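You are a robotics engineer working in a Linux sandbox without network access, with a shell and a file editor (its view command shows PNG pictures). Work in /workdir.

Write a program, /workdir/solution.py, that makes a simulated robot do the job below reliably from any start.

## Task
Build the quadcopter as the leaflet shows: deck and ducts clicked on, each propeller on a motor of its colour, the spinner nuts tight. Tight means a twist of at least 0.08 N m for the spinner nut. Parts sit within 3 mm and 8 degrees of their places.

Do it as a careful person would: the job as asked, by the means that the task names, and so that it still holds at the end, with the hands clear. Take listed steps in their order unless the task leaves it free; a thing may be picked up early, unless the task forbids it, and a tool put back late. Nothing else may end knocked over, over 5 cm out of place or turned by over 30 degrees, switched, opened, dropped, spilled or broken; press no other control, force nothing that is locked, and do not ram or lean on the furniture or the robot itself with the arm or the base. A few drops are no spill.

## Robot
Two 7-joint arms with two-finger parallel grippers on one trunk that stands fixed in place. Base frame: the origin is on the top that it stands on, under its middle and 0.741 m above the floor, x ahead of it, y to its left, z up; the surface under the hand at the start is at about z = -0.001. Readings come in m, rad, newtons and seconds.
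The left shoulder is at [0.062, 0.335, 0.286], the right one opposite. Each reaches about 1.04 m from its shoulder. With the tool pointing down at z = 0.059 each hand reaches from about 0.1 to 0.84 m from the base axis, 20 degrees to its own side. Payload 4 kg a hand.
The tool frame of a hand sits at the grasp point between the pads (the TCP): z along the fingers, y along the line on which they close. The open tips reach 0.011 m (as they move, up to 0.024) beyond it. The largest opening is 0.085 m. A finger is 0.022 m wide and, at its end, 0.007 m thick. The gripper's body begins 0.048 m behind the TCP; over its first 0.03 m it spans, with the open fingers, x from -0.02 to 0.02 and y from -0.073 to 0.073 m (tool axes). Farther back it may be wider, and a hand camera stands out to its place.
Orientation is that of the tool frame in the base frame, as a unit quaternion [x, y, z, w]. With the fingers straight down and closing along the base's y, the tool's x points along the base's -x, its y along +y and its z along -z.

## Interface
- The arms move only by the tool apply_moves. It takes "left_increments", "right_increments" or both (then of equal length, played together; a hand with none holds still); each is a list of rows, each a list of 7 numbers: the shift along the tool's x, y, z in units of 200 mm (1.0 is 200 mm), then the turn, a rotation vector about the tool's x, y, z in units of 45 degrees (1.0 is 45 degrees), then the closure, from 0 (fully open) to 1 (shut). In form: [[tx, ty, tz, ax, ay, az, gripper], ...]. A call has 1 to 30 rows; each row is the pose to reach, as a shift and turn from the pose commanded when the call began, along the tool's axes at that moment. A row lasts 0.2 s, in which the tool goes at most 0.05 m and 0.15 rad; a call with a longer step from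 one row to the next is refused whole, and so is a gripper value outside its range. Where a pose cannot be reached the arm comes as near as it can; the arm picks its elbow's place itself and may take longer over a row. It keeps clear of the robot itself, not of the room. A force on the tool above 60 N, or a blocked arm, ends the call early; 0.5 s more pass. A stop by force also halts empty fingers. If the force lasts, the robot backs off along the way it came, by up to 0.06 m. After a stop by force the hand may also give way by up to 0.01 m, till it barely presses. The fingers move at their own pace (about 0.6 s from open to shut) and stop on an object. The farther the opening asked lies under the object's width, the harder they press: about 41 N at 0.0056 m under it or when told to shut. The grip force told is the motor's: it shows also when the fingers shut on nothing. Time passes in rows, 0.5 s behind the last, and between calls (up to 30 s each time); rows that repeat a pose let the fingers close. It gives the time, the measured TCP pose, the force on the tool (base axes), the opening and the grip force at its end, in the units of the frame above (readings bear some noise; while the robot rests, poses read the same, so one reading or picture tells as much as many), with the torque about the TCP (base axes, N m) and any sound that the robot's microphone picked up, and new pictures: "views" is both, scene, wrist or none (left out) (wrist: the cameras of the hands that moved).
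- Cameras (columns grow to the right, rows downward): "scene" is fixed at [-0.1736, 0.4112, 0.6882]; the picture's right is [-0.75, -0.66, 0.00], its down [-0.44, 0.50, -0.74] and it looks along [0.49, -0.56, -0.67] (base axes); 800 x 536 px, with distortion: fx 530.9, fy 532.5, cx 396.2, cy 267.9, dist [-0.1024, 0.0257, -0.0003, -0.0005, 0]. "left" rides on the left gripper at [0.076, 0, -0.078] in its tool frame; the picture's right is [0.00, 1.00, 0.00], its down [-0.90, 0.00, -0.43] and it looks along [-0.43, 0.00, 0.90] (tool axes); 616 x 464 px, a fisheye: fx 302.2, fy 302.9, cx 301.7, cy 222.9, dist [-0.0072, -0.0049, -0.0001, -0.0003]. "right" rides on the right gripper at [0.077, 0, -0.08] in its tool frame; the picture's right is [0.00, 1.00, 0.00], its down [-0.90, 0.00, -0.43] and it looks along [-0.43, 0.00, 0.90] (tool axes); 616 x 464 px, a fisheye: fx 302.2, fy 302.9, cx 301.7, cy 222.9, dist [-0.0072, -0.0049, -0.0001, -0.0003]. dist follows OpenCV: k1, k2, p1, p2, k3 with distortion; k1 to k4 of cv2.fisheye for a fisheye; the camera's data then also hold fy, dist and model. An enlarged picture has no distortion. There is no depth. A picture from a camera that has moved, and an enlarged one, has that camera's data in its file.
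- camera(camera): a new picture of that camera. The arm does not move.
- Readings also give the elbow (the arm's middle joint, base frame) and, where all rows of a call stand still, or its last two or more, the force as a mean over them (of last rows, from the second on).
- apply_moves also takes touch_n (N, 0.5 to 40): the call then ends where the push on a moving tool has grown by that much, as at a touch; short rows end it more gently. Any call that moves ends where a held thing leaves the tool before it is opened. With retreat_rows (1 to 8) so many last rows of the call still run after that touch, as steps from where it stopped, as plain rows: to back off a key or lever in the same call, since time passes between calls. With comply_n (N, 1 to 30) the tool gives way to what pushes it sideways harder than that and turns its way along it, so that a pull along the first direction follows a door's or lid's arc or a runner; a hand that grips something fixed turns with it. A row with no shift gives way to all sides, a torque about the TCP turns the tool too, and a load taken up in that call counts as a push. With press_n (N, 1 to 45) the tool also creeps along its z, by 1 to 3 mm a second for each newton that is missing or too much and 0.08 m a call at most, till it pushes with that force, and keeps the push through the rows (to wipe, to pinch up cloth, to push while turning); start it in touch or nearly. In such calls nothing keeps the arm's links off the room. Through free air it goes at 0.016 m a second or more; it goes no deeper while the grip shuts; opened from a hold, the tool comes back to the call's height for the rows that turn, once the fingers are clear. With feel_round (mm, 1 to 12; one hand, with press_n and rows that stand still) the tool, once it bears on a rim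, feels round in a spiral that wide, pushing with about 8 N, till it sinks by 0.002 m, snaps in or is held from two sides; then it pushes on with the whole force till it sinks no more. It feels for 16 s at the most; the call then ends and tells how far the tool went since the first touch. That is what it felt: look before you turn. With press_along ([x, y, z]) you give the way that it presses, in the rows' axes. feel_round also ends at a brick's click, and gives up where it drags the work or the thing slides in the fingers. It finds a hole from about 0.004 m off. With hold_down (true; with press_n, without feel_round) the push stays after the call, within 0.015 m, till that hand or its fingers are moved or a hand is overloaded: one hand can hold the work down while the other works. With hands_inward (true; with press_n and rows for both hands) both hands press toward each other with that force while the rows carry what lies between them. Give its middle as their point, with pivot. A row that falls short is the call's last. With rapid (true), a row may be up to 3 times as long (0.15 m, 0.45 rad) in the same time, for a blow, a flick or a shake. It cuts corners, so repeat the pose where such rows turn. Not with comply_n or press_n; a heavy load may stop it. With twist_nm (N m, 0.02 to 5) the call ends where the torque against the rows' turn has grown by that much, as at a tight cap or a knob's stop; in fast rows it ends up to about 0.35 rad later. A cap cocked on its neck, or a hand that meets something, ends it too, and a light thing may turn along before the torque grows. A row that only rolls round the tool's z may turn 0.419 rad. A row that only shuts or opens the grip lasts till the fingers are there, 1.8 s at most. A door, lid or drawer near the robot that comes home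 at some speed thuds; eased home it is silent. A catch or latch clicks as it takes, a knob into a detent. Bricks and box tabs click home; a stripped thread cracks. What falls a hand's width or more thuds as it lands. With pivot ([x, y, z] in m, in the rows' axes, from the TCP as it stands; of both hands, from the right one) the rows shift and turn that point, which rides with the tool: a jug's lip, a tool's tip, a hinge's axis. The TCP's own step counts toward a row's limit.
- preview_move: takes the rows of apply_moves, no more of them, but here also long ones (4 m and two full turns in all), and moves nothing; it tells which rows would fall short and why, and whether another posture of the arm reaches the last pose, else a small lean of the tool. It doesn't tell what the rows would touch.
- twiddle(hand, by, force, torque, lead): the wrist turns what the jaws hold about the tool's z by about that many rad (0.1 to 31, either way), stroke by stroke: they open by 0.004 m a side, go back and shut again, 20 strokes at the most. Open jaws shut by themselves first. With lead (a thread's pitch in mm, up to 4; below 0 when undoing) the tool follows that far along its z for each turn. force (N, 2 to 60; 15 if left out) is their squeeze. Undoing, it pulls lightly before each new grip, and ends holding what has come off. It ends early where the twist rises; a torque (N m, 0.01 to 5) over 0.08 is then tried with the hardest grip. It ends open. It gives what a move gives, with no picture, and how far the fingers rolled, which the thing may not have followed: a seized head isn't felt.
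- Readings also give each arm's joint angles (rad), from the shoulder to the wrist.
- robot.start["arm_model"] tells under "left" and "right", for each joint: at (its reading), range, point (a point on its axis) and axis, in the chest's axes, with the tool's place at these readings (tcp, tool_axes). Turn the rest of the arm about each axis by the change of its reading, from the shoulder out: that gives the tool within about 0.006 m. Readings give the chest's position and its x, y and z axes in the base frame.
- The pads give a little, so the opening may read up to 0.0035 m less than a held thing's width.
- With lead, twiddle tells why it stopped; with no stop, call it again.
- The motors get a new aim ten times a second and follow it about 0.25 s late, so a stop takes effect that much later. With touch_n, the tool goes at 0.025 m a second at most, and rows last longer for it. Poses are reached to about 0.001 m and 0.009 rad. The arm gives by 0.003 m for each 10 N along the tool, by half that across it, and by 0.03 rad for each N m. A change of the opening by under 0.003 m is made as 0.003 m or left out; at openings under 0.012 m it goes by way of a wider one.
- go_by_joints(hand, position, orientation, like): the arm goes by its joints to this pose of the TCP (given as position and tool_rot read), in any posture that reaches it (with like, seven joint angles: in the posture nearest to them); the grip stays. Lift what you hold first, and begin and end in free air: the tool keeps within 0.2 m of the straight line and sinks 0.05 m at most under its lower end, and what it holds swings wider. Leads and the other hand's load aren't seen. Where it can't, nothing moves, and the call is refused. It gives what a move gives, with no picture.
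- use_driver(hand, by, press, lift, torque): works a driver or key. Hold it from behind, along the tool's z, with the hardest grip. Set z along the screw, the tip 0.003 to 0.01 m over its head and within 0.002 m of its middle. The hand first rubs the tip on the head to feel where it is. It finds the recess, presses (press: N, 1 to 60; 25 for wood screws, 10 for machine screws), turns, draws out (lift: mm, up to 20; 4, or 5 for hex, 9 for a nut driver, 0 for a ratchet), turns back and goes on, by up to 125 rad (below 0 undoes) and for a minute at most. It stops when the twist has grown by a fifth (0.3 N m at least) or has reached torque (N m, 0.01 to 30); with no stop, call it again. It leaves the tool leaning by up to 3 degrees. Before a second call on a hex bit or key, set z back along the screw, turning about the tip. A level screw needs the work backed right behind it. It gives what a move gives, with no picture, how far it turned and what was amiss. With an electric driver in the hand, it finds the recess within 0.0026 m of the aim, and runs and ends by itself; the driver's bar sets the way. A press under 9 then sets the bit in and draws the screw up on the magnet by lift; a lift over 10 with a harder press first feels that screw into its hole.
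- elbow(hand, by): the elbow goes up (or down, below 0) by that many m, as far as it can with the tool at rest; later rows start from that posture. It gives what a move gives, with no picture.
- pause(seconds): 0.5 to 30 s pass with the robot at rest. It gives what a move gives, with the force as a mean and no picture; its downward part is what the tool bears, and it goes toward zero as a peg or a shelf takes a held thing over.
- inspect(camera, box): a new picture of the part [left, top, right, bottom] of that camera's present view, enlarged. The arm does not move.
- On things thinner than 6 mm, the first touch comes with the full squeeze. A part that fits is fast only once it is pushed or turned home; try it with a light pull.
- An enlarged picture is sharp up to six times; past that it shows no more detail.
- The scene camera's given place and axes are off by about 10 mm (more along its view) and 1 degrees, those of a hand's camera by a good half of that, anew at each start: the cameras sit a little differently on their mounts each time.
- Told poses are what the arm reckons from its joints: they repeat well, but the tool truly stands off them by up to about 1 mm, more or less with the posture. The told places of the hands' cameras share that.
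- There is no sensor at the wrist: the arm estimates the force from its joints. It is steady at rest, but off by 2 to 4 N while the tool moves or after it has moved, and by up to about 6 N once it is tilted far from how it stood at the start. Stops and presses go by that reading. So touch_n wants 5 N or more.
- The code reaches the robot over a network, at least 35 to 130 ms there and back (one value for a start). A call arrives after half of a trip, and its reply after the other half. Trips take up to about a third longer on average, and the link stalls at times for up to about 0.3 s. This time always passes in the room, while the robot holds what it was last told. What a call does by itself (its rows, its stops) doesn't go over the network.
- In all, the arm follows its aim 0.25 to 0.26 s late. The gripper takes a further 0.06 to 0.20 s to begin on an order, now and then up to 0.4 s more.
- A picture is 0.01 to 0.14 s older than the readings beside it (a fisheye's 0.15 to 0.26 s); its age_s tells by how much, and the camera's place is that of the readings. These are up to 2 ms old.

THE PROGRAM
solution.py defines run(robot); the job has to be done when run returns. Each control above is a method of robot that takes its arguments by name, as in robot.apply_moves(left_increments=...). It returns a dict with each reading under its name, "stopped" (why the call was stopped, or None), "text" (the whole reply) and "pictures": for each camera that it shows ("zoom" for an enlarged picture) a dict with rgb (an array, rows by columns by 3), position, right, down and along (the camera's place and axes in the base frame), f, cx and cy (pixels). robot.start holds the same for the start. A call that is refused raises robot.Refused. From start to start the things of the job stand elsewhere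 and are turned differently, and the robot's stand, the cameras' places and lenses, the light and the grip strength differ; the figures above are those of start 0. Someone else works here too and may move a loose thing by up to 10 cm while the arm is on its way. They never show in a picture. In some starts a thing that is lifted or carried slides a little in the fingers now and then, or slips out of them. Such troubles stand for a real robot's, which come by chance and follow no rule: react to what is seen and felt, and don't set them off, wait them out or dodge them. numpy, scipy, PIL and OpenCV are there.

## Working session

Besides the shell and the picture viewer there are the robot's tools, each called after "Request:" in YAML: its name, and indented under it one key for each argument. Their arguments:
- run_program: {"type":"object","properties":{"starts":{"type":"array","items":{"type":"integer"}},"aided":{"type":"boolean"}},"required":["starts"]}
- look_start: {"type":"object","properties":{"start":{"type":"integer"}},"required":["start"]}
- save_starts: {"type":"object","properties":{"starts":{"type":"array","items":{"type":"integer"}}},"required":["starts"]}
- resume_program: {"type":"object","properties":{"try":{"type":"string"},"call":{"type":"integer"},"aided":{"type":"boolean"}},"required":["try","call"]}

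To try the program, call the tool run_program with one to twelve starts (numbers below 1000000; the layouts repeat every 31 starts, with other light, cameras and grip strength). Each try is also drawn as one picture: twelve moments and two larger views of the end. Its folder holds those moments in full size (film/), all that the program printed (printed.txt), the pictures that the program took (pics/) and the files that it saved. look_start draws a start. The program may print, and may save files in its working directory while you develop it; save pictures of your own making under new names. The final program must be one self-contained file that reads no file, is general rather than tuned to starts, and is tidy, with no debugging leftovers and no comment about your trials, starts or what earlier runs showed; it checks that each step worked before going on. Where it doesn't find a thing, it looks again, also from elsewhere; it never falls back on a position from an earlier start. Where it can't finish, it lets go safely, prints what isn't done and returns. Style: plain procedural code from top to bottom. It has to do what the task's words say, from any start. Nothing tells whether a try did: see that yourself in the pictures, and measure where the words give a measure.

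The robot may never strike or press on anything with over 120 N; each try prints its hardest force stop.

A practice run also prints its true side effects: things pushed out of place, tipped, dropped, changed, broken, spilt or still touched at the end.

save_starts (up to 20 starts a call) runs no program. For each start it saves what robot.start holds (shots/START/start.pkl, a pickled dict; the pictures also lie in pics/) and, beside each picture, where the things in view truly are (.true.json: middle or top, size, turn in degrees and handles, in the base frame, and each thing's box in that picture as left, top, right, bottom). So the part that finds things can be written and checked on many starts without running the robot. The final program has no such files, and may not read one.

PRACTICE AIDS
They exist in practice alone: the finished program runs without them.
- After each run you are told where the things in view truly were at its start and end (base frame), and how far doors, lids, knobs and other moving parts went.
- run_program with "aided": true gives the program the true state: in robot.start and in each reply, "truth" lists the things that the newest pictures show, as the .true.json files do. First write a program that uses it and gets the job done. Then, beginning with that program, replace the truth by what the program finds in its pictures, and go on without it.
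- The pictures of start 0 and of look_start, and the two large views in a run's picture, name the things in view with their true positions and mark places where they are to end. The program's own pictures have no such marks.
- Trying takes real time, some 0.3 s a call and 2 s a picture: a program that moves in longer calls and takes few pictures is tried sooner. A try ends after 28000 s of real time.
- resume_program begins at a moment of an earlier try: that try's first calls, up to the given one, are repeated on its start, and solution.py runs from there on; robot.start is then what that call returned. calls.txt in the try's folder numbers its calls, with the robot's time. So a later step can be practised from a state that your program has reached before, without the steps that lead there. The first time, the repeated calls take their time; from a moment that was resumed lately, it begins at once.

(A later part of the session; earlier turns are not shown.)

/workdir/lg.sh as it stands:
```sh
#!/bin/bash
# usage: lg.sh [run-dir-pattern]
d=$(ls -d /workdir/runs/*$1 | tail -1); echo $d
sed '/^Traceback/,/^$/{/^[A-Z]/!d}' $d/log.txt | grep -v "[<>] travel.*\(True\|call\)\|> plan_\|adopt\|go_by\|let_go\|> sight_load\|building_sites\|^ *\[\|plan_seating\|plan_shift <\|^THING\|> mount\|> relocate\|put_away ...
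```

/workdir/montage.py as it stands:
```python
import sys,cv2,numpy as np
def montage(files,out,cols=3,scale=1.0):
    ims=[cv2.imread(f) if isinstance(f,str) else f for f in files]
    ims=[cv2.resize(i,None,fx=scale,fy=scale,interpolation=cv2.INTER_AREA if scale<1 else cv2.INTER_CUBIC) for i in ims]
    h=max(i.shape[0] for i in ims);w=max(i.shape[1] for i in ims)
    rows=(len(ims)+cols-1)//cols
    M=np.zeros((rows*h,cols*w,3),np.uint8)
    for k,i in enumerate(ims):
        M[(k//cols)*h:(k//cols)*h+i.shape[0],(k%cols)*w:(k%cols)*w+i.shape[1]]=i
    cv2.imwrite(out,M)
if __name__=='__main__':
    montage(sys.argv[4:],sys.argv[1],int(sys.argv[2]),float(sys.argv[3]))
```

```bash
cd /workdir; cat > drops.py <<'E'
import sys,glob,re
for d in sorted(glob.glob('/workdir/runs/'+sys.argv[1])):
    out=[]
    for l in open(d+'/log.txt'):
        s=l.strip()
        if s.startswith('STAGED'): m=re.findall(r'[-\d.]+',s); out.append('\n   DROP %s z%.0f @%.0f,%.0f:'%(s.split()[2],float(m[2]),float(m[0])-float(m[5]),float(m[1])-float(m[6])))
        elif s.startswith('> mount'): cur=s.split()[2][1:5]
        elif s.startswith('> relocate'): cur=s.split()[2][1:5]
        elif s.startswith('< mount'): out.append(cur.upper() if 'True' in s else cur+'!')
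        elif s.startswith('< relocate'): out.append('r:'+cur+('' if 'True' in s else '!'))
        elif s.startswith('GIVEN UP'): out.append('GIVENUP:'+s.split()[2])
        elif 'askew' in s and 'True}' in s: out.append('askew+' if '} True' in s else 'a-')
    t=' '.join(out); t=re.sub(r'((?:\S+ ){1,3}?)\1{2,}',lambda m:'(%s)x%d '%(m.group(1).strip(),len(m.group(0))//len(m.group(1))),t+' ')
    print(d[-11:],t)
E
python3 drops.py '032*'
```

```text
032_start31 
   DROP camera z74 @62,13: came! 
   DROP board z79 @59,-19: boar! came! BOAR 
   DROP nut z65 @37,180: r:nut! 
   DROP duct z64 @135,232: r:duct! r:nut r:came CAME 
   DROP deck z165 @54,-206: r:deck! DECK batt! 
   DROP battery z118 @1,-3: batt! askew+ BATT (DUCT)x3 
   DROP orange z89 @9,-122: oran! a- askew+ 
   DROP green z91 @118,-97: gree! oran! a- askew+ GREE ORAN NUT 
032_start32 
   DROP camera z101 @-49,6: came! 
   DROP board z147 @125,176: r:boar! 
   DROP duct z60 @92,284: r:duct! 
   DROP deck z45 @-13,314: r:deck! r:duct BOAR CAME deck! askew+ r:fram! deck! a- a- r:duct a- a- r:fram! a- a- r:fram! a- a- askew+ r:deck! askew+ deck! askew+ r:fram! GIVENUP:deck GIVENUP:battery (duct!)x4 r:fram! duct! duct! DUCT (duct!)x8 GIVENUP:duct GIVENUP:duct 
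   DROP orange z94 @23,-170: oran! 
   DROP green z89 @126,-73: gree! ORAN (gree!)x3 (r:fram!)x6 gree! GIVENUP:green (r:fram!)x7 r:nut! r:nut! 
   DROP nut z60 @186,-58: r:nut! GIVENUP:nut 
032_start34 r:fram 
   DROP camera z72 @-12,-9: came! askew+ r:came CAME 
   DROP board z78 @-53,-36: boar! BOAR 
   DROP deck z37 @72,239: r:deck! DECK 
   DROP battery z85 @93,-111: batt! r:gree! 
   DROP orange z66 @71,226: r:oran! 
   DROP green z145 @-198,-95: r:gree! r:oran! 
   DROP duct z72 @-63,151: r:duct! a- a- r:oran r:duct (r:fram!)x6 GIVENUP:battery r:fram! r:oran (r:fram!)x3 r:duct r:gree r:fram! DUCT (r:fram!)x4 GIVENUP:duct GIVENUP:duct (r:fram!)x7 r:duct r:oran (r:fram!)x4 GIVENUP:green GIVENUP:orange (r:fram!)x3 
   DROP nut z37 @-122,-193: r:nut! r:nut NUT 
032_start35 r:fram 
   DROP camera z38 @44,245: r:came! 
   DROP board z113 @5,0: boar! a- askew+ BOAR r:came r:came came! r:duct! 
   DROP duct z53 @-215,222: r:duct! r:duct CAME 
   DROP deck z88 @-37,-68: deck! askew+ DECK 
   DROP battery z92 @-107,-211: batt! BATT 
   DROP nut z357 @185,323: r:nut! (DUCT)x3 
   DROP orange z76 @47,-90: oran! a- askew+ r:oran! (r:fram!)x11 GIVENUP:green GIVENUP:orange r:nut! NUT 
032_start36 (r:nut!)x3 r:fram! r:fram 
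   DROP camera z56 @-86,236: r:came! 
   DROP board z99 @6,-3: boar! askew+ BOAR r:came CAME 
   DROP deck z62 @-118,237: r:deck! DECK 
   DROP battery z97 @84,-147: batt! askew+ BATT 
   DROP duct z90 @37,84: duct! askew+ DUCT DUCT r:nut r:nut DUCT oran! 
   DROP green z92 @66,-36: gree! a- askew+ (r:fram!)x10 GIVENUP:green GIVENUP:orange NUT 
032_start39 
   DROP camera z88 @-124,-65: came! 
   DROP board z87 @112,-153: boar! r:came CAME BOAR 
   DROP deck z89 @-65,-22: deck! (a-)x3 
   DROP nut z84 @-180,-10: r:nut! (a-)x14 GIVENUP:deck GIVENUP:battery (r:nut!)x3 r:nut 
   DROP duct z78 @75,-2: duct! askew+ duct! (DUCT)x3 
   DROP orange z102 @-16,-178: oran! 
   DROP green z87 @53,-23: gree! askew+ (r:fram!)x11 GIVENUP:green GIVENUP:orange NUT 
032_start40 
   DROP camera z71 @12,-82: came! 
   DROP board z81 @-85,-1: boar! r:came! askew+ r:came! askew+ r:came! 
   DROP duct z52 @-242,33: r:duct! r:fram BOAR r:came! a- r:came CAME 
   DROP deck z46 @104,-195: r:deck! DECK 
   DROP battery z79 @60,-18: batt! askew+ BATT (DUCT)x3 
   DROP orange z73 @110,18: oran! 
   DROP green z76 @7,-1: gree! askew+ ORAN GREE 
   DROP nut z125 @201,-125: r:nut! NUT 
032_start44 
   DROP camera z85 @-32,89: came! 
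   DROP board z81 @-69,-58: boar! 
   DROP duct z53 @185,360: r:duct! r:fram BOAR r:came! r:came CAME 
   DROP deck z94 @123,-256: r:deck! DECK 
   DROP battery z81 @1,-63: batt! r:batt! r:batt BATT (DUCT)x3 
   DROP orange z81 @143,-159: oran! 
   DROP green z100 @199,-243: gree! ORAN GREE 
   DROP nut z96 @125,-257: r:nut! r:nut NUT 
032_start46 
   DROP camera z77 @-7,-30: came! boar! r:came CAME 
   DROP board z82 @-21,-148: boar! 
   DROP orange z44 @-242,-222: r:oran! 
   DROP green z53 @54,229: r:gree! r:gree 
   DROP nut z40 @-172,-5: r:nut! GIVENUP:board 
   DROP deck z134 @9,-5: deck! askew+ DECK 
   DROP battery z86 @61,-88: batt! r:batt BATT 
   DROP duct z90 @-107,-111: duct! (DUCT)x3 ORAN GREE r:nut r:nut NUT 
032_start50 
   DROP camera z90 @132,-38: came! 
   DROP board z72 @-26,-10: boar! askew+ r:came (askew+)x6 boar! r:came CAME GIVENUP:board r:boar 
   DROP deck z62 @196,408: r:deck! a- a- r:deck DECK 
   DROP battery z92 @166,-84: batt! 
   DROP green z69 @179,409: r:gree! 
   DROP orange z54 @45,273: r:oran! r:gree r:batt! askew+ batt! r:batt! r:oran 
   DROP nut z122 @184,159: r:nut! r:nut askew+ BATT 
   DROP duct z82 @82,106: duct! (DUCT)x3 ORAN GREE NUT 
```

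```bash
cd /workdir && bash lg.sh 032_start36 > tmp/l.txt; grep -n "ADVANCE" tmp/l.txt | head -3; awk '/ADVANCE/{n++} n>=1 && n<=3' tmp/l.txt | cut -c1-250; echo; awk '/> pick <frame/{n++} n==3' tmp/l.txt | cut -c1-250 | head -20
```

```text
140:==== ADVANCE ['nut']
148:==== ADVANCE ['nut']
155:==== ADVANCE ['nut']
==== ADVANCE ['nut']
 > pick <nut loose [ 64.13 -404.62 7.89] yaw -5.1 tilt 90.0> <plan right w16.3 o24.3 cost 9.08 hold [-15.14 -0. 22.58] yaw -180.0 tilt 150.0 target [235. -10. -0.07] yaw -152.8 tilt 0.0> [call 126 t 245.5]
 SWING left delta [-0.66 -0.39 0.04 0.08 0.22 0.21 -1.12] max 1.12 time 4.0 joint err 0.115 pose err [0.23 0. ]
 fit 55 nut e0.82 c1.00 ok [ 63.08 -403.47 7.92] yaw -4.7 tilt 90.0 moved [ 0.15 -0.05 0.05]
 fit 56 nut e0.79 c1.00 ok [ 62.9 -403.57 7.98] yaw -5.0 tilt 90.0 moved [-0.18 -0.1 0.11]
 #137 {'touch_n': 7} pos [ 90.9 -406.3 26.4] F [0.9, 0.2, -0.2] open 0.0244 0.1 ["right hand out of reach, approached as far as the arm can: row 9 (row 9: the arm would meet the robot's body; short by 0.003 m and 0.0 rad)"]
 < pick False (22.5s)
< relocate False (22.5s)
==== ADVANCE ['nut']
 > pick <nut loose [ 62.9 -403.57 7.98] yaw -5.0 tilt 90.0> <plan right w16.3 o24.3 cost 9.60 hold [-15.14 -0. 22.58] yaw -180.0 tilt 150.0 target [235. -10. -0.07] yaw -155.0 tilt 0.0> [call 138 t 280.2]
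 fit 57 nut e0.80 c1.00 ok [ 62.67 -403.4 7.93] yaw -4.7 tilt 90.0 moved [-0.23 0.17 0.06]
 fit 58 nut e0.80 c1.00 ok [ 62.74 -403.73 7.96] yaw -4.8 tilt 90.0 moved [ 0.08 -0.33 0.09]
 #145 {'touch_n': 7} pos [ 90.9 -406. 27. ] F [0.8, -0.8, 2.0] open 0.0244 0.0 ["right hand out of reach, approached as far as the arm can: row 9 (row 9: the arm would meet the robot's body; short by 0.003 m and 0.0 rad)"]
 < pick False (7.7s)
< relocate False (7.7s)
==== ADVANCE ['nut']
 > pick <nut loose [ 62.74 -403.73 7.96] yaw -4.8 tilt 90.0> <plan right w16.3 o24.3 cost 10.60 hold [-15.14 -0. 22.58] yaw -180.0 tilt 150.0 target [235. -10. -0.07] yaw -154.8 tilt 0.0> [call 146 t 291.9]
 fit 59 nut e0.80 c1.00 ok [ 63.02 -403.5 7.89] yaw -4.5 tilt 90.0 moved [0.28 0.23 0.02]
 fit 60 nut e0.79 c1.00 ok [ 62.69 -403.45 8. ] yaw -4.9 tilt 90.0 moved [-0.34 0.05 0.13]
 #153 {'touch_n': 7} pos [ 91.1 -406.2 27. ] F [1.1, -0.6, -0.1] open 0.0244 0.1 ["right hand out of reach, approached as far as the arm can: row 10 (row 10: the arm would meet the robot's body; short by 0.003 m and 0.0 rad)"]
 < pick False (7.3s)
< relocate False (7.3s)

 > pick <frame loose [ 325.14 -261.26 0.06] yaw -97.8 tilt 0.1> <plan left w44 o60.0 cost 1.57 hold [ 0. -0. 29.49] yaw 90.0 tilt 180.0 target [ 300. -200. -0.07] yaw -97.8 tilt 0.0> [call 649 t 1338.0]
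 fit 192 frame+ e0.84 c0.91 ok [ 324.91 -262.12 0.61] yaw -98.0 tilt 0.2 moved [-0.23 -0.85 0.47]
 fit 193 frame+ e0.81 c0.91 ok [ 325.11 -262.33 0.98] yaw -98.0 tilt 0.2 moved [ 0.19 -0.21 0.84]
 #660 {'touch_n': 7} pos [ 324.9 -262.7 30.6] F [-0.4, -0.2, 1.2] open 0.06 0.1 []
 < pick True (25.0s)
 > set_down left [ 300. -200. -0.07] yaw -97.8 tilt 0.0 [call 662 t 1368.8]
 fit 194 frame+ e0.80 c0.89 ok [ 300.04 -199.63 36.01] yaw -98.1 tilt 0.3 moved [-0.21 0.23 -0.51]
 < sight_load True held [-0.27 -0.2 30.23] yaw 90.1 tilt 179.9 (2.9s)
 < set_down False (8.0s)
 > set_down left [ 325.11 -262.33 0.98] yaw -98.0 tilt 0.2 [call 666 t 1374.5]
 fit 195 frame+ e0.81 c0.89 ok [ 325.28 -262.87 37.05] yaw -98.1 tilt 0.3 moved [ 0. -0.01 -0.04]
 < sight_load True held [-0.27 -0.19 30.27] yaw 90.1 tilt 179.8 (2.5s)
 < set_down False (7.4s)
 > set_down left [ 325.11 -262.33 0.98] yaw -98.0 tilt 0.2 [call 670 t 1379.7]
 fit 196 frame+ e0.81 c0.90 ok [ 325.24 -262.69 36.97] yaw -98.1 tilt 0.3 moved [-0. 0.01 -0.01]
 < sight_load True held [-0.27 -0.2 30.28] yaw 90.1 tilt 179.8 (2.4s)
 < set_down False (4.3s)
 #673 {'touch_n': 6} pos [ 325.1 -262.5 30.7] F [0.0, 0.4, -0.9] open 0.044 44.1 STOP ["stopped in row 12 (left hand): touch
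 < relocate False (58.8s)
< make_room True (64.3s)
```

```bash
cd /workdir && bash lg.sh 032_start35 > tmp/l.txt; awk '/> pick <frame/{n++} n>=2' tmp/l.txt | grep -v "recognise\|NO \|look_\|sweep\|find_lost" | cut -c1-220 | head -50
```

```text
 > pick <frame loose [ 401.33 -359.22 -6.34] yaw -85.4 tilt 0.1> <plan right w44 o60.0 cost 2.47 hold [ 0. -0. 29.49] yaw 90.0 tilt 180.0 target [ 300. -220. -5.69] yaw -85.4 tilt 0.0> [call 648 t 1348.6]
 fit 200 frame+ e0.85 c0.87 ok [ 402.36 -359.04 -5.99] yaw -85.4 tilt 0.2 moved [1.03 0.18 0.12]
 fit 201 frame+ e0.84 c0.86 ok [ 402.09 -359.34 -6.11] yaw -85.4 tilt 0.2 moved [-0.27 -0.29 -0. ]
 #656 {'touch_n': 7} pos [ 402.4 -359.6 23.7] F [0.4, 0.6, 1.5] open 0.0595 0.1 []
 < pick True (18.6s)
 > set_down right [ 300. -220. -5.69] yaw -85.4 tilt 0.0 [call 658 t 1371.1]
 fit 202 frame+ e0.83 c0.96 ok [ 300.08 -219.32 30.02] yaw -85.4 tilt 0.5 moved [-0.25 0.47 -0.09]
 < sight_load True held [-0.43 -0.49 30. ] yaw 90.0 tilt 179.6 (2.1s)
 < set_down False (10.5s)
 > set_down right [ 402.09 -359.34 -6.11] yaw -85.4 tilt 0.2 [call 663 t 1379.1]
 fit 203 frame+ e0.83 c0.92 ok [ 402.55 -358.97 29.33] yaw -85.4 tilt 0.5 moved [-0. 0.01 -0.01]
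 < sight_load True held [-0.43 -0.51 30.01] yaw 90.0 tilt 179.6 (2.8s)
 < set_down False (12.2s)
 > set_down right [ 402.09 -359.34 -6.11] yaw -85.4 tilt 0.2 [call 667 t 1387.2]
 fit 204 frame+ e0.83 c0.92 ok [ 402.09 -359.27 29.07] yaw -85.4 tilt 0.4 moved [0.01 0. 0. ]
 < sight_load True held [-0.42 -0.51 30. ] yaw 90.0 tilt 179.6 (2.9s)
 < set_down False (4.6s)
 #670 {'touch_n': 6} pos [ 403. -359.6 23.6] F [0.8, -0.8, -3.3] open 0.0442 45.9 STOP ["stopped in row 11 (right hand): touch
 < relocate False (58.7s)
< make_room True (62.8s)
==== ADVANCE ['green', 'orange'] call 672
 fit 205 frame+ e0.85 c0.92 ok [ 402.52 -358.36 -6.09] yaw -85.5 tilt 0.0 moved [0.12 0.67 0.01]
< plan_shift None (4.7s)
> make_room [{'kind': 'orange', 'pose': array([[ -0.29, -0.96, -0. , 441.62],
 > pick <frame loose [ 402.52 -358.36 -6.09] yaw -85.5 tilt 0.0> <plan right w44 o60.0 cost 2.45 hold [ 0. -0. 29.49] yaw 90.0 tilt 180.0 target [ 300. -220. -5.69] yaw -85.5 tilt 0.0> [call 676 t 1401.2]
 fit 206 frame+ e0.85 c0.90 ok [ 402.56 -359.16 -6.04] yaw -85.4 tilt 0.2 moved [ 0.03 -0.8 0.07]
 fit 207 frame+ e0.85 c0.89 ok [ 402.58 -359.06 -6.03] yaw -85.4 tilt 0.2 moved [0.03 0.09 0.07]
 #683 {'touch_n': 7} pos [ 402.7 -358.9 23.7] F [1.7, 0.8, 2.1] open 0.0605 0.0 []
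 < pick True (23.4s)
 > set_down right [ 300. -220. -5.69] yaw -85.5 tilt 0.0 [call 685 t 1442.3]
 fit 208 frame+ e0.83 c0.96 ok [ 299.69 -219.65 29.7 ] yaw -85.3 tilt 0.1 moved [-0.43 0.45 -0.03]
 < sight_load True held [-0.44 -0.48 29.76] yaw 89.9 tilt 179.9 (3.0s)
 < set_down False (11.7s)
 > set_down right [ 402.58 -359.06 -6.03] yaw -85.4 tilt 0.2 [call 690 t 1450.4]
 < sight_load False (22.7s)
 < set_down False (33.7s)
 > set_down right [ 402.58 -359.06 -6.03] yaw -85.4 tilt 0.2 [call 694 t 1466.4]
 < sight_load False (19.2s)
 < set_down False (20.1s)
 #697 {'touch_n': 6} pos [ 402.6 -359.3 40.2] F [0.7, 0.1, 3.1] open 0.0413 45.3 STOP ["stopped in row 7 (right hand): touch
 < relocate False (106.7s)
< make_room True (112.1s)
==== ADVANCE ['green', 'orange'] call 699
 fit 211 frame+ e0.76 c0.85 ok [ 404.08 -351.77 -6.12] yaw -85.8 tilt 0.2 moved [-1.78 -0.06 -0.02]
< plan_shift None (4.3s)
> make_room [{'kind': 'orange', 'pose': array([[ -0.29, -0.96, -0. , 441.62],
 > pick <frame loose [ 404.08 -351.77 -6.12] yaw -85.8 tilt 0.2> <plan right w44 o60.0 cost 2.44 hold [ 0. -0. 29.49] yaw 90.0 tilt 180.0 target [ 300. -220. -5.69] yaw -85.8 tilt 0.0> [call 703 t 1486.9]
 fit 212 frame+ e0.71 c0.82 ok [ 404.43 -352.4 -6.06] yaw -85.8 tilt 0.2 moved [ 0.35 -0.62 0.04]
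 fit 213 frame+ e0.69 c0.81 ok [ 404.38 -352.39 -5.92] yaw -85.8 tilt 0.2 moved [-0.05 0. 0.18]
 #710 {'touch_n': 7} pos [ 404.5 -352.8 23.8] F [1.0, -0.1, 1.3] open 0.0602 0.1 []
```

```bash
cd /workdir && bash lg.sh 032_start32 > tmp/l.txt; grep -n "force\b.*N\|65" tmp/l.txt | grep STOP | grep -v touch | cut -c1-300 | head; awk '/> pick <deck/{n++} n==2' tmp/l.txt | grep -v "look_\|sweep\|find_lost" | cut -c1-200 | head -40
```

```text
330: #313 {} pos [281.7 61.6 69.5] F [0.4, -0.6, -2.7] open 0.0372 45.1 STOP ['stopped in row 4 (left hand): the force on the tool passed its limit at 65 N (the readings are from after the stop)
 > pick <deck loose [295.71 137.29 -3.13] yaw 61.7 tilt 0.1> <plan left w37.2 o53.2 cost 2.27 hold [ 0. -0. 27.] yaw -90.0 tilt 180.0 target [ 0. 4. 38.1] yaw 180.0 tilt 0.0> [call 255 t 515.9]
 fit 93 deck e0.80 c1.00 ok [295.8 138.06 -3.09] yaw 61.7 tilt 0.0 moved [0.09 0.77 0.05]
 fit 94 deck e0.88 c1.00 ok [295.85 138.1 -2.89] yaw 61.7 tilt 0.0 moved [0.04 0.04 0.25]
 #264 {'touch_n': 7} pos [295.6 138.6 24.1] F [0.3, -0.2, 0.0] open 0.0528 0.0 []
 < pick True (12.3s)
 > insert left [ 0. 4. 38.1] yaw 180.0 tilt 0.0 [call 266 t 535.3]
 fit 95 deck e0.94 c1.00 ok [ 313.41 -173.78 79.99] yaw 79.1 tilt 0.2 moved [-0.22 0.02 0.17]
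 < sight_load True held [ 0.19 0.02 27.02] yaw -90.1 tilt 179.8 (1.2s)
 fit 96 frame+ e0.83 c0.92 ok [ 309.93 -173.2 -2.94] yaw -100.8 tilt 0.1 moved [ 0.4 -0.27 0.19]
 fit 97 deck e0.92 c1.00 ok [ 313.59 -174.58 46.03] yaw 79.1 tilt 0.1 moved [-0. 0. 0.03]
 < sight_load True held [ 0.19 0.02 26.99] yaw -90.1 tilt 179.8 (1.0s)
 fit 98 frame+ e0.84 c0.88 ok [ 309.73 -173.65 -2.85] yaw -100.9 tilt 0.0 moved [-0.2 -0.45 0.28]
 #275 {'touch_n': 12} pos [ 313.4 -174.4 66.4] F [1.2, -1.2, 2.4] open 0.0369 44.8 []
 fit 99 frame+ e0.51 c0.75 NO [ 309.87 -173.91 -3.9 ] yaw -101.2 tilt 0.0 moved [ 0.14 -0.26 -0.76]
 < insert False (24.5s)
 fit 100 frame+ e0.25 c0.25 NO [ 260.65 -172.26 -3.15] yaw -169.3 tilt 0.0 moved [-1.1 -2.61 -0.01]
 recognise left frame [ 309.74 -173.64 19.15] False 27.0s
 fit 101 frame+ e0.22 c0.17 NO [340.22 16.33 -3.13] yaw 4.4 tilt 0.0 moved [0.72 1.1 0.01]
 recognise left frame [347.5 -12.77 18.86] False 16.8s
 fit 102 frame+ e0.26 c0.24 NO [ 237.15 -125.77 -3.17] yaw -116.2 tilt 0.0 moved [-0.62 -0.11 -0.03]
 recognise left frame [ 309.74 -173.64 19.15] False 26.9s
 fit 103 frame+ e0.24 c0.01 NO [266.56 -69.55 -3.18] yaw -1.9 tilt 0.0 moved [-3.13 -3.99 -0.04]
 recognise left frame [ 309.74 -173.64 19.15] False 26.8s
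 > insert left [ 0. 4. 38.1] yaw 180.0 tilt 0.0 [call 287 t 577.8]
 < insert False (0.0s)
 fit 104 frame+ e0.30 c0.06 NO [ 285.95 -238.79 -3.16] yaw 78.2 tilt 0.0 moved [ 4.2 -1.15 -0.02]
 recognise left frame [ 309.74 -173.64 19.15] False 29.6s
 fit 105 frame+ e0.23 c0.15 NO [356.47 -16.24 -3.11] yaw -48.0 tilt 0.0 moved [ 0.73 -0.9 0.03]
 recognise left frame [347.75 -11.34 18.86] False 16.4s
 fit 106 frame+ e0.30 c0.23 NO [ 249.38 -116.87 -3.11] yaw -101.3 tilt 0.0 moved [-0.39 0.78 0.03]
 recognise left frame [ 309.74 -173.64 19.15] False 32.6s
 fit 107 frame+ e0.31 c0.08 NO [ 410.51 -236.86 -3.15] yaw 44.2 tilt 0.0 moved [ 0.66 0.8 -0.01]
 recognise left frame [ 309.74 -173.64 19.15] False 23.9s
 > insert left [ 0. 4. 38.1] yaw 180.0 tilt 0.0 [call 297 t 629.8]
 < insert False (0.0s)
 fit 108 frame+ e0.38 c0.20 NO [ 252.23 -253.2 -3.16] yaw -122.0 tilt 0.0 moved [-1.52 0.44 -0.02]
 recognise left frame [ 309.74 -173.64 19.15] False 22.5s
 fit 109 frame+ e0.23 c0.19 NO [ 288.04 -306.52 -3.19] yaw -88.9 tilt 0.0 moved [-0.28 1.27 -0.05]
 recognise left frame [ 264.31 -327.78 18.86] False 16.5s
 fit 110 frame+ e0.29 c0.13 NO [394.91 25.74 -3.18] yaw -27.6 tilt 0.0 moved [-0.34 -0.19 -0.04]
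```

```bash
cd /workdir && sed -n 315,345p tmp/l.txt | grep -v "sweep\|find_lost" | cut -c1-200; cd runs/032_start32; python3 ../../montage.py ../../tmp/m.png 4 0.55 f098.jpg f099.jpg f100.jpg f102.jpg f103.jpg f104.jpg f106.jpg f108.jpg
```

```text
 fit 108 frame+ e0.38 c0.20 NO [ 252.23 -253.2 -3.16] yaw -122.0 tilt 0.0 moved [-1.52 0.44 -0.02]
 recognise left frame [ 309.74 -173.64 19.15] False 22.5s
 > look_at [ 309.74 -173.64 -3.41] 310 -2.1455063535948637 [call 300 t 650.3]
 fit 109 frame+ e0.23 c0.19 NO [ 288.04 -306.52 -3.19] yaw -88.9 tilt 0.0 moved [-0.28 1.27 -0.05]
 recognise left frame [ 264.31 -327.78 18.86] False 16.5s
 fit 110 frame+ e0.29 c0.13 NO [394.91 25.74 -3.18] yaw -27.6 tilt 0.0 moved [-0.34 -0.19 -0.04]
 recognise left frame [375.24 1.93 18.86] False 22.9s
 fit 111 frame+ e0.28 c0.21 NO [ 412.42 -203.51 -3.17] yaw 154.8 tilt 0.0 moved [-1.47 2.17 -0.03]
 recognise left frame [ 309.74 -173.64 19.15] False 30.7s
 > look_at [ 309.74 -173.64 -3.41] 150 1.0564150535777426 [call 305 t 670.0]
 fit 112 frame+ e0.35 c0.00 NO [ 209.65 -108.8 -3.19] yaw -129.6 tilt 0.0 moved [ 0. 4.81 -0.05]
 recognise left frame [ 309.74 -173.64 19.15] False 29.7s
 > set_down left [280. 65. -3.41] yaw 41.4 tilt 0.0 [call 309 t 708.2]
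 fit 113 deck e0.85 c1.00 ok [281.92 62.48 45.09] yaw 42.0 tilt 5.9 moved [ 0.61 -0.1 0.27]
 < sight_load True held [ 0.67 -0.38 26.74] yaw -90.3 tilt 175.3 (0.9s)
 #313 {} pos [281.7 61.6 69.5] F [0.4, -0.6, -2.7] open 0.0372 45.1 STOP ['stopped in row 4 (left hand): the force on the tool passed its limit at 65 N (the readings are from after the stop)
 #314 {'touch_n': 8} pos [283. 61.4 62.4] F [0.9, -1.2, -2.6] open 0.0372 45.2 STOP ["stopped in row 5 (left hand): touch
 < set_down False (13.7s)
 > set_down left [160. 35. -3.41] yaw 12.0 tilt 0.0 [call 316 t 718.9]
 fit 114 deck e0.86 c1.00 ok [161.79 33.77 35.37] yaw 12.5 tilt 0.2 moved [-0.12 0.07 -0.02]
 < sight_load True held [ 0.57 -0.27 26.77] yaw -90.3 tilt 176.7 (1.1s)
 #321 {'touch_n': 8} pos [162.5 33.7 62.2] F [0.8, -0.2, -3.3] open 0.0372 45.2 STOP ["stopped in row 3 (left hand): touch
 < set_down False (10.1s)
 #323 {'touch_n': 6} pos [160.9 35.2 62.3] F [0.6, -1.8, -3.2] open 0.0372 45.0 STOP ["stopped in row 4 (left hand): touch
< mount False (594.1s)
==== ADVANCE ['deck'] call 325
 > look_round <frame lost [ 309.73 -173.65 -2.85] yaw -100.9 tilt 0.0> [call 325 t 730.8]
 > look_at [ 309.74 -173.64 -3.41] 230 -1.4919841452282285 [call 325 t 730.8]
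 fit 115 frame+ e0.76 c0.57 ok [158.52 38.42 -3.22] yaw -167.9 tilt 0.1 moved [-1.02 0.67 -0.09]
 recognise left frame [159.54 37.75 18.86] True 15.2s
```

View /workdir/tmp/m.png

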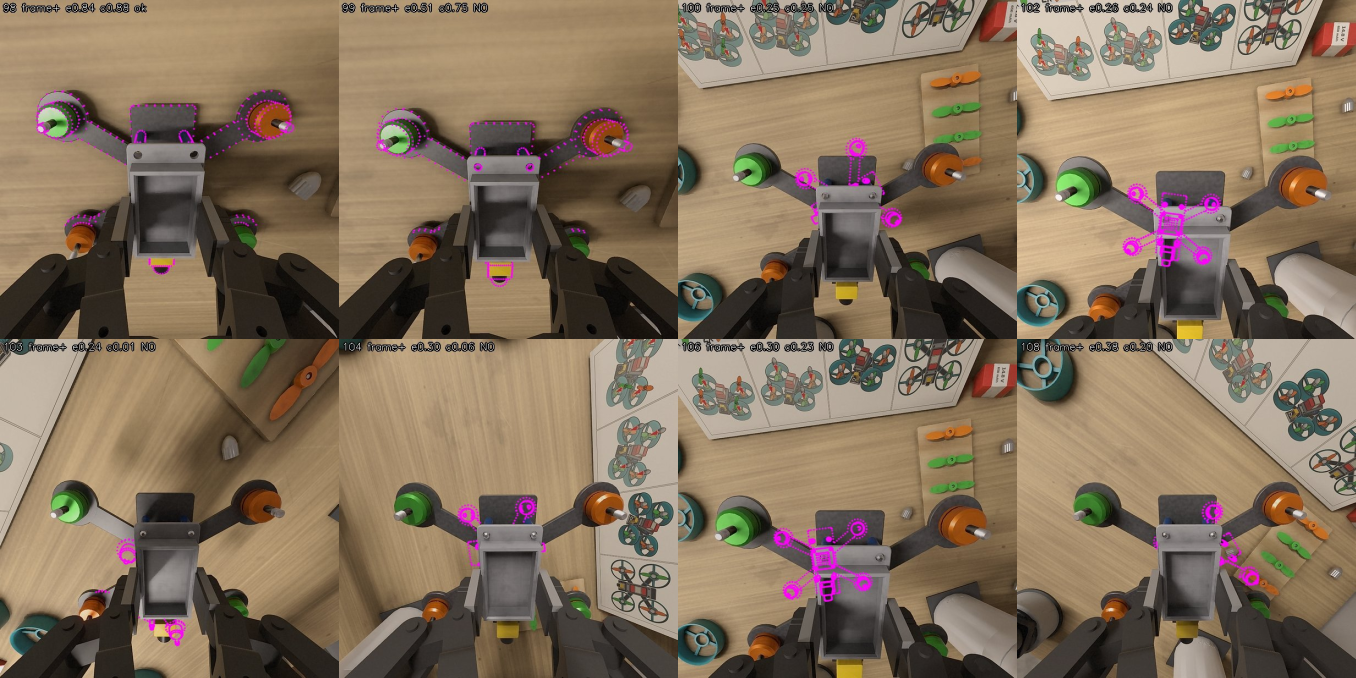

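```bash
cd /workdir && grep -n "^27[4-9]\|^ *27[4-9]" runs/032_start32/calls.txt | cut -c1-250; grep "^ARM" runs/032_start32/log.txt | head -2; ls runs/032_start32/pics | wc -l; ls runs/032_start32/pics | sed -n '1,6p'; for d in runs/026_* runs/031_* runs/032_*; do awk '/> insert/{n=0;k=$6} /touch_n.: 12/{n=1} n==1&&/fit .* frame/{print k, $4,$5,$6; n=0}' $d/log.txt; done | awk '{print $2}' | sort | uniq -c | tr '\n' ' '
```

```text
274:274 543.7 s apply_moves
275:275 546.1 s apply_moves
276:276 546.2 s inspect
277:277 550.4 s apply_moves
278:278 552.2 s go_by_joints
279:279 552.3 s camera
ARM left True [-7.09  2.66  0.61] [-4.67  0.59  0.73] -3.14
ARM right True [-0.97 -0.09  0.23] [11.    6.07 -4.42] -3.68
1898
000_left.json
000_left.png
000_right.json
000_right.png
000_scene.json
000_scene.png
      1 e0.51       2 e0.57       1 e0.59       2 e0.67       3 e0.69       1 e0.70       8 e0.71       1 e0.74       2 e0.75       2 e0.76      10 e0.77      13 e0.78      22 e0.79      35 e0.80      44 e0.81      53 e0.82      55 e0.83      68 e0.84      47 e0.85      47 e0.86      19 e0.87      10 e0.88       6 e0.89       1 e0.90 
```

View /workdir/runs/032_start32/f099.jpg

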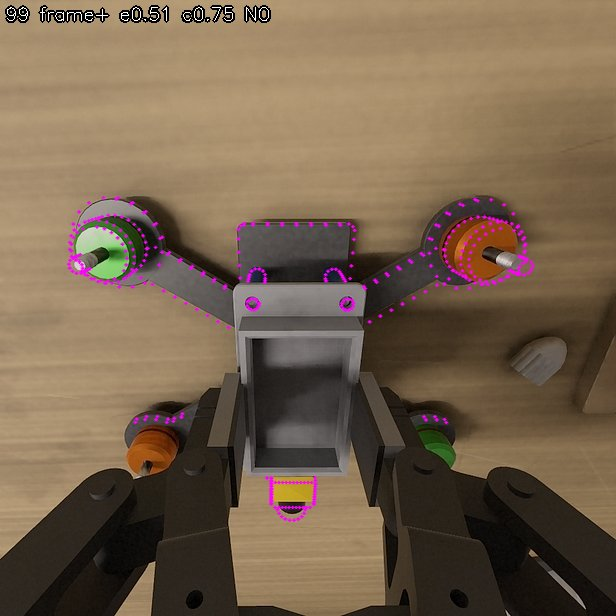

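```bash
cd /workdir && ls runs/032_*/lost_* ; for s in 46 50; do echo "== $s"; bash lg.sh 032_start$s | awk '/STAGED DROP board/{n=1} /GIVEN UP board/{n=0} n' | grep -i "board\|plan_shift\|ADVANCE\|make_room\|< pick\|touch" | cut -c1-170 | head -32; done
```

```text
runs/032_start32/lost_duct.jpg
runs/032_start32/lost_nut.jpg
runs/032_start39/lost_deck.jpg
runs/032_start46/lost_board.jpg
== 46
 STAGED DROP board [ 355.71 -132.35 82.4 ] yaw -133.4 tilt 0.2 frame [376.51 15.74 -5.24] yaw -91.3 tilt 0.1
==== ADVANCE ['board'] call 196
 > look_round <board lost [ 355.71 -132.35 82.3 ] yaw -133.4 tilt 0.2> [call 196 t 383.9]
 fit 75 board e0.78 c1.00 ok [ 329.87 -124.72 7.71] yaw -70.5 tilt 180.0 moved [-0.24 0.02 -0.11]
 recognise left board [ 328.45 -124.75 0.72] True 6.5s
< plan_shift None (0.1s)
< plan_shift None (0.1s)
< plan_shift None (0.1s)
< plan_shift None (0.1s)
< plan_shift None (0.2s)
< plan_shift None (0.1s)
< plan_shift None (0.2s)
< plan_shift None (0.2s)
< plan_shift None (220.1s)
> make_room [{'kind': 'board', 'pose': array([[ 0.33, -0.94, 0. , 329.87],
 #207 {'touch_n': 7} pos [ 329.1 -220.8 32. ] F [-0.8, 0.2, 2.5] open 0.0296 0.0 []
 < pick True (22.3s)
 #224 {'touch_n': 7} pos [ 370.9 -217.6 36.2] F [-1.6, 0.6, 1.0] open 0.0296 0.0 []
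 < pick True (12.2s)
 #241 {'touch_n': 7} pos [ 411.9 -208.3 31.8] F [-0.8, 0.6, 1.0] open 0.0296 0.1 []
 < pick True (10.5s)
 #249 {'touch_n': 8} pos [ 204.8 -291.7 27. ] F [-1.6, -0.3, 1.9] open 0.0141 48.4 []
 #250 {'touch_n': 7} pos [ 205. -292. 20.2] F [-0.3, 2.2, 3.7] open 0.0141 47.6 []
< make_room True (93.4s)
==== ADVANCE ['board'] call 253
< plan_shift None (0.1s)
< plan_shift None (0.1s)
< plan_shift None (0.1s)
< plan_shift None (0.1s)
< plan_shift None (0.1s)
< plan_shift None (0.2s)
< plan_shift None (0.1s)
== 50
 STAGED DROP board [ 277.31 -199.31 71.75] yaw 25.8 tilt 2.1 frame [ 303.09 -189.14 -5.73] yaw 14.7 tilt 0.0
==== ADVANCE ['camera', 'board'] call 137
 > look_round <board lost [ 277.31 -199.31 71.75] yaw 25.8 tilt 2.1> [call 137 t 269.5]
 fit 58 board e0.80 c0.70 ok [ 276.93 -205.78 16.52] yaw 10.9 tilt 38.3 moved [-0.44 -0.24 -3.46]
 recognise left board [ 277.17 -199.1 14.58] {'askew': True} True 310.3s
< plan_shift None (0.8s)
> make_room [{'kind': 'board', 'pose': array([[ 0.98, -0.19, 0.06, 276.93],
 #151 {'touch_n': 7} pos [ 354.9 -178.7 21.7] F [0.6, -0.2, -3.4] open 0.0357 0.0 []
 < pick True (26.2s)
 #158 {'touch_n': 8} pos [425.8 80.9 25.4] F [3.1, 3.2, 2.3] open 0.0269 43.7 []
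 #159 {'touch_n': 7} pos [425.5 81.1 18.7] F [2.6, 2.9, 2.5] open 0.0269 44.1 []
< make_room True (45.4s)
==== ADVANCE ['camera', 'board'] call 162
< plan_shift None (0.4s)
> make_room [{'kind': 'board', 'pose': array([[ 0.98, -0.19, 0.06, 276.93],
< make_room False (8.5s)
==== ADVANCE ['camera', 'board'] call 162
 > look_round <board lost [ 276.93 -205.78 16.52] yaw 10.9 tilt 38.3> [call 162 t 352.7]
 fit 63 board e0.79 c0.73 ok [ 276.52 -205.32 15.67] yaw 10.8 tilt 38.2 moved [-0.81 -0.56 -3.86]
 recognise right board [ 277.37 -210.1 14.58] {'askew': True} True 309.2s
< plan_shift None (0.7s)
> make_room [{'kind': 'board', 'pose': array([[ 0.98, -0.19, 0.06, 276.52],
< make_room False (10.6s)
==== ADVANCE ['camera', 'board'] call 167
 > look_round <board lost [ 276.52 -205.32 15.67] yaw 10.8 tilt 38.2> [call 167 t 364.8]
 fit 64 board e0.80 c0.69 ok [ 276.41 -204.63 16.48] yaw 10.6 tilt 38.7 moved [ 2.88 -0.9 10.95]
 recognise right board [ 276.95 -209.63 14.58] {'askew': True} True 267.0s
< plan_shift None (1.0s)
> make_room [{'kind': 'board', 'pose': array([[ 0.98, -0.18, 0.06, 276.41],
< make_room False (13.2s)
==== ADVANCE ['camera', 'board'] call 171
 > look_round <board lost [ 276.41 -204.63 16.48] yaw 10.6 tilt 38.7> [call 171 t 399.1]
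```

```bash
cd /workdir && g(){ grep "fit [0-9]* $2 .* ok" runs/032_start$1/log.txt | sed -n "$3" | cut -c1-140| sed 's/  */ /g'; }; echo 35; grep -B1 "askew.*True " runs/032_start35/log.txt | grep "orange.*ok" | cut -c1-150; echo 36;  grep -B1 "askew.*True " runs/032_start36/log.txt | grep "green.*ok"| cut -c1-150; echo 39; grep -B1 "askew.*True " runs/032_start39/log.txt | grep "green.*ok"| cut -c1-150; echo 34; g 34 battery '$p'; echo 50; g 50 battery '4,$p'; echo 39; grep -B1 "deck.*askew" runs/032_start39/log.txt | grep fit | head -4 | cut -c1-150
```

```text
35
    fit 197 orange e0.66 c0.68 ok [ 463.4  -438.14   27.75] yaw -11.1 tilt 41.1 moved [0.24 0.5  0.54]
36
    fit 191 green e0.61 c0.56 ok [ 412.82 -329.94    5.32] yaw 128.4 tilt 47.3 moved [-3.33 -0.41  3.45]
39
    fit 217 green e0.93 c0.95 ok [440.47 -24.76  10.85] yaw -161.1 tilt 21.4 moved [ 2.48  6.68 12.04]
34
 fit 114 battery e0.80 c0.95 ok [ 472.6 -128.03 6.22] yaw -172.8 tilt 90.0 moved [ 0.7 -0.54 -0.01]
50
 fit 115 battery e0.68 c1.00 ok [ 540.93 -407.45 -5.45] yaw 36.2 tilt 0.1 moved [-0.07 0.82 0.19]
 fit 116 battery e0.74 c0.87 ok [ 451.62 -225.68 9.44] yaw 2.4 tilt 90.0 moved [-1.32 -1.35 0.03]
 fit 130 battery e0.82 c1.00 ok [ 457.1 -229.01 -5.98] yaw 0.8 tilt 13.3 moved [ 3.7 -3.3 -4.53]
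 fit 133 battery e0.65 c0.80 ok [ 476.26 -224.05 9.42] yaw -177.4 tilt 90.0 moved [0.42 0.3 0.02]
 fit 137 battery e0.83 c0.88 ok [ 451.84 -228.94 9.42] yaw 8.1 tilt 90.0 moved [-0.05 -1.5 0.02]
 fit 140 battery e0.70 c0.87 ok [ 448.06 -225.5 9.88] yaw 2.4 tilt 90.0 moved [-0.63 -1.19 0.02]
 fit 144 battery e0.68 c0.90 ok [ 477.32 -229.11 9.45] yaw -178.3 tilt 90.1 moved [-0.23 -1.42 0.04]
 fit 150 battery e0.59 c0.80 ok [ 449.26 -226.54 9.41] yaw 4.1 tilt 90.0 moved [-0.55 0.91 0.01]
 fit 152 battery e0.60 c0.78 ok [ 460.87 -224.78 -5.64] yaw 0.3 tilt 0.0 moved [ 1.01 -1.14 0. ]
 fit 154 battery e0.63 c1.00 ok [ 449.35 -228.32 9.43] yaw 2.4 tilt 90.0 moved [0.62 2.13 0.03]
 fit 156 battery e0.64 c1.00 ok [ 449.56 -224.71 9.39] yaw 3.6 tilt 90.0 moved [-0.29 1.14 -0.01]
 fit 167 battery e0.88 c1.00 ok [ 461.64 -229.15 -2.98] yaw 2.6 tilt 9.6 moved [-1.03 -3.9 2.66]
 fit 169 battery e0.58 c0.94 ok [ 462.34 -225.79 -7.31] yaw 3.1 tilt 9.2 moved [ 0.69 0.96 -4.33]
 fit 170 battery e0.63 c0.94 ok [ 462.1 -224.18 -8.31] yaw 3.5 tilt 7.8 moved [-0.23 1.6 -1. ]
 fit 171 battery e0.68 c0.83 ok [ 294.65 -188.94 84.15] yaw 12.3 tilt 1.2 moved [-0.03 -0.67 3.19]
 fit 173 battery e0.71 c0.80 ok [ 295.79 -189.01 52.47] yaw 11.5 tilt 0.5 moved [ 0.17 0.14 -0.07]
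 fit 176 battery e0.77 c0.83 ok [ 295.48 -190.5 42.98] yaw 12.0 tilt 0.7 moved [-0.07 0.05 -0.07]
 fit 178 battery e0.74 c0.82 ok [ 296.56 -191.92 42.84] yaw 11.6 tilt 1.0 moved [-0.04 0.04 -0. ]
 fit 180 battery e0.69 c0.83 ok [ 296.08 -193.18 43.01] yaw 11.6 tilt 0.9 moved [ 0.11 -0. 0.05]
 fit 181 battery e0.65 c0.83 ok [ 295.58 -189.68 83.55] yaw 11.5 tilt 0.7 moved [ 0.25 -0.37 0.43]
 fit 183 battery e0.68 c0.83 ok [ 297.82 -193.12 57. ] yaw 12.8 tilt 2.8 moved [-0.08 -0.24 2.26]
 fit 186 battery e0.77 c0.83 ok [ 295.37 -189.52 38.02] yaw 12.0 tilt 0.6 moved [-0.07 0.03 -0.05]
 fit 188 battery e0.72 c0.83 ok [ 295.38 -188.32 35.34] yaw 11.5 tilt 0.7 moved [-0.25 0.92 -0.1 ]
 fit 191 battery e0.72 c0.88 ok [ 296.28 -190.28 37.63] yaw 11.8 tilt 2.1 moved [ 0.74 -0.82 -0.45]
 fit 194 battery e0.72 c0.88 ok [ 295.76 -188.98 35.8 ] yaw 11.5 tilt 0.2 moved [-0.17 0.75 0.17]
39
    fit 97 deck e0.56 c0.83 NO [317.69  38.71  36.72] yaw -104.5 tilt 154.6 moved [-0.67 -0.96  3.82]
    fit 106 deck e0.38 c1.00 NO [ 628.32 -145.89   24.76] yaw -85.8 tilt 163.6 moved [1.16 0.68 4.54]
    fit 107 deck e0.44 c1.00 NO [ 622.   -145.06   31.24] yaw -86.6 tilt 162.5 moved [ 0.56  2.76 -2.98]
    fit 113 deck e0.46 c1.00 NO [ 617.61 -164.57   25.12] yaw -99.9 tilt 150.6 moved [ -2.79  -2.41 -16.4 ]
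```

```bash
cd /workdir/runs && python3 ../montage.py ../tmp/m.png 4 0.6 032_start50/f058.jpg 032_start35/f197.jpg 032_start36/f191.jpg 032_start39/f217.jpg 032_start34/f114.jpg 032_start50/f116.jpg 032_start50/f130.jpg 032_start50/f167.jpg 032_start50/f194.jpg 032_start39/f097.jpg 032_start39/f106.jpg 032_start39/lost_deck.jpg
```

```text
(no output)
```

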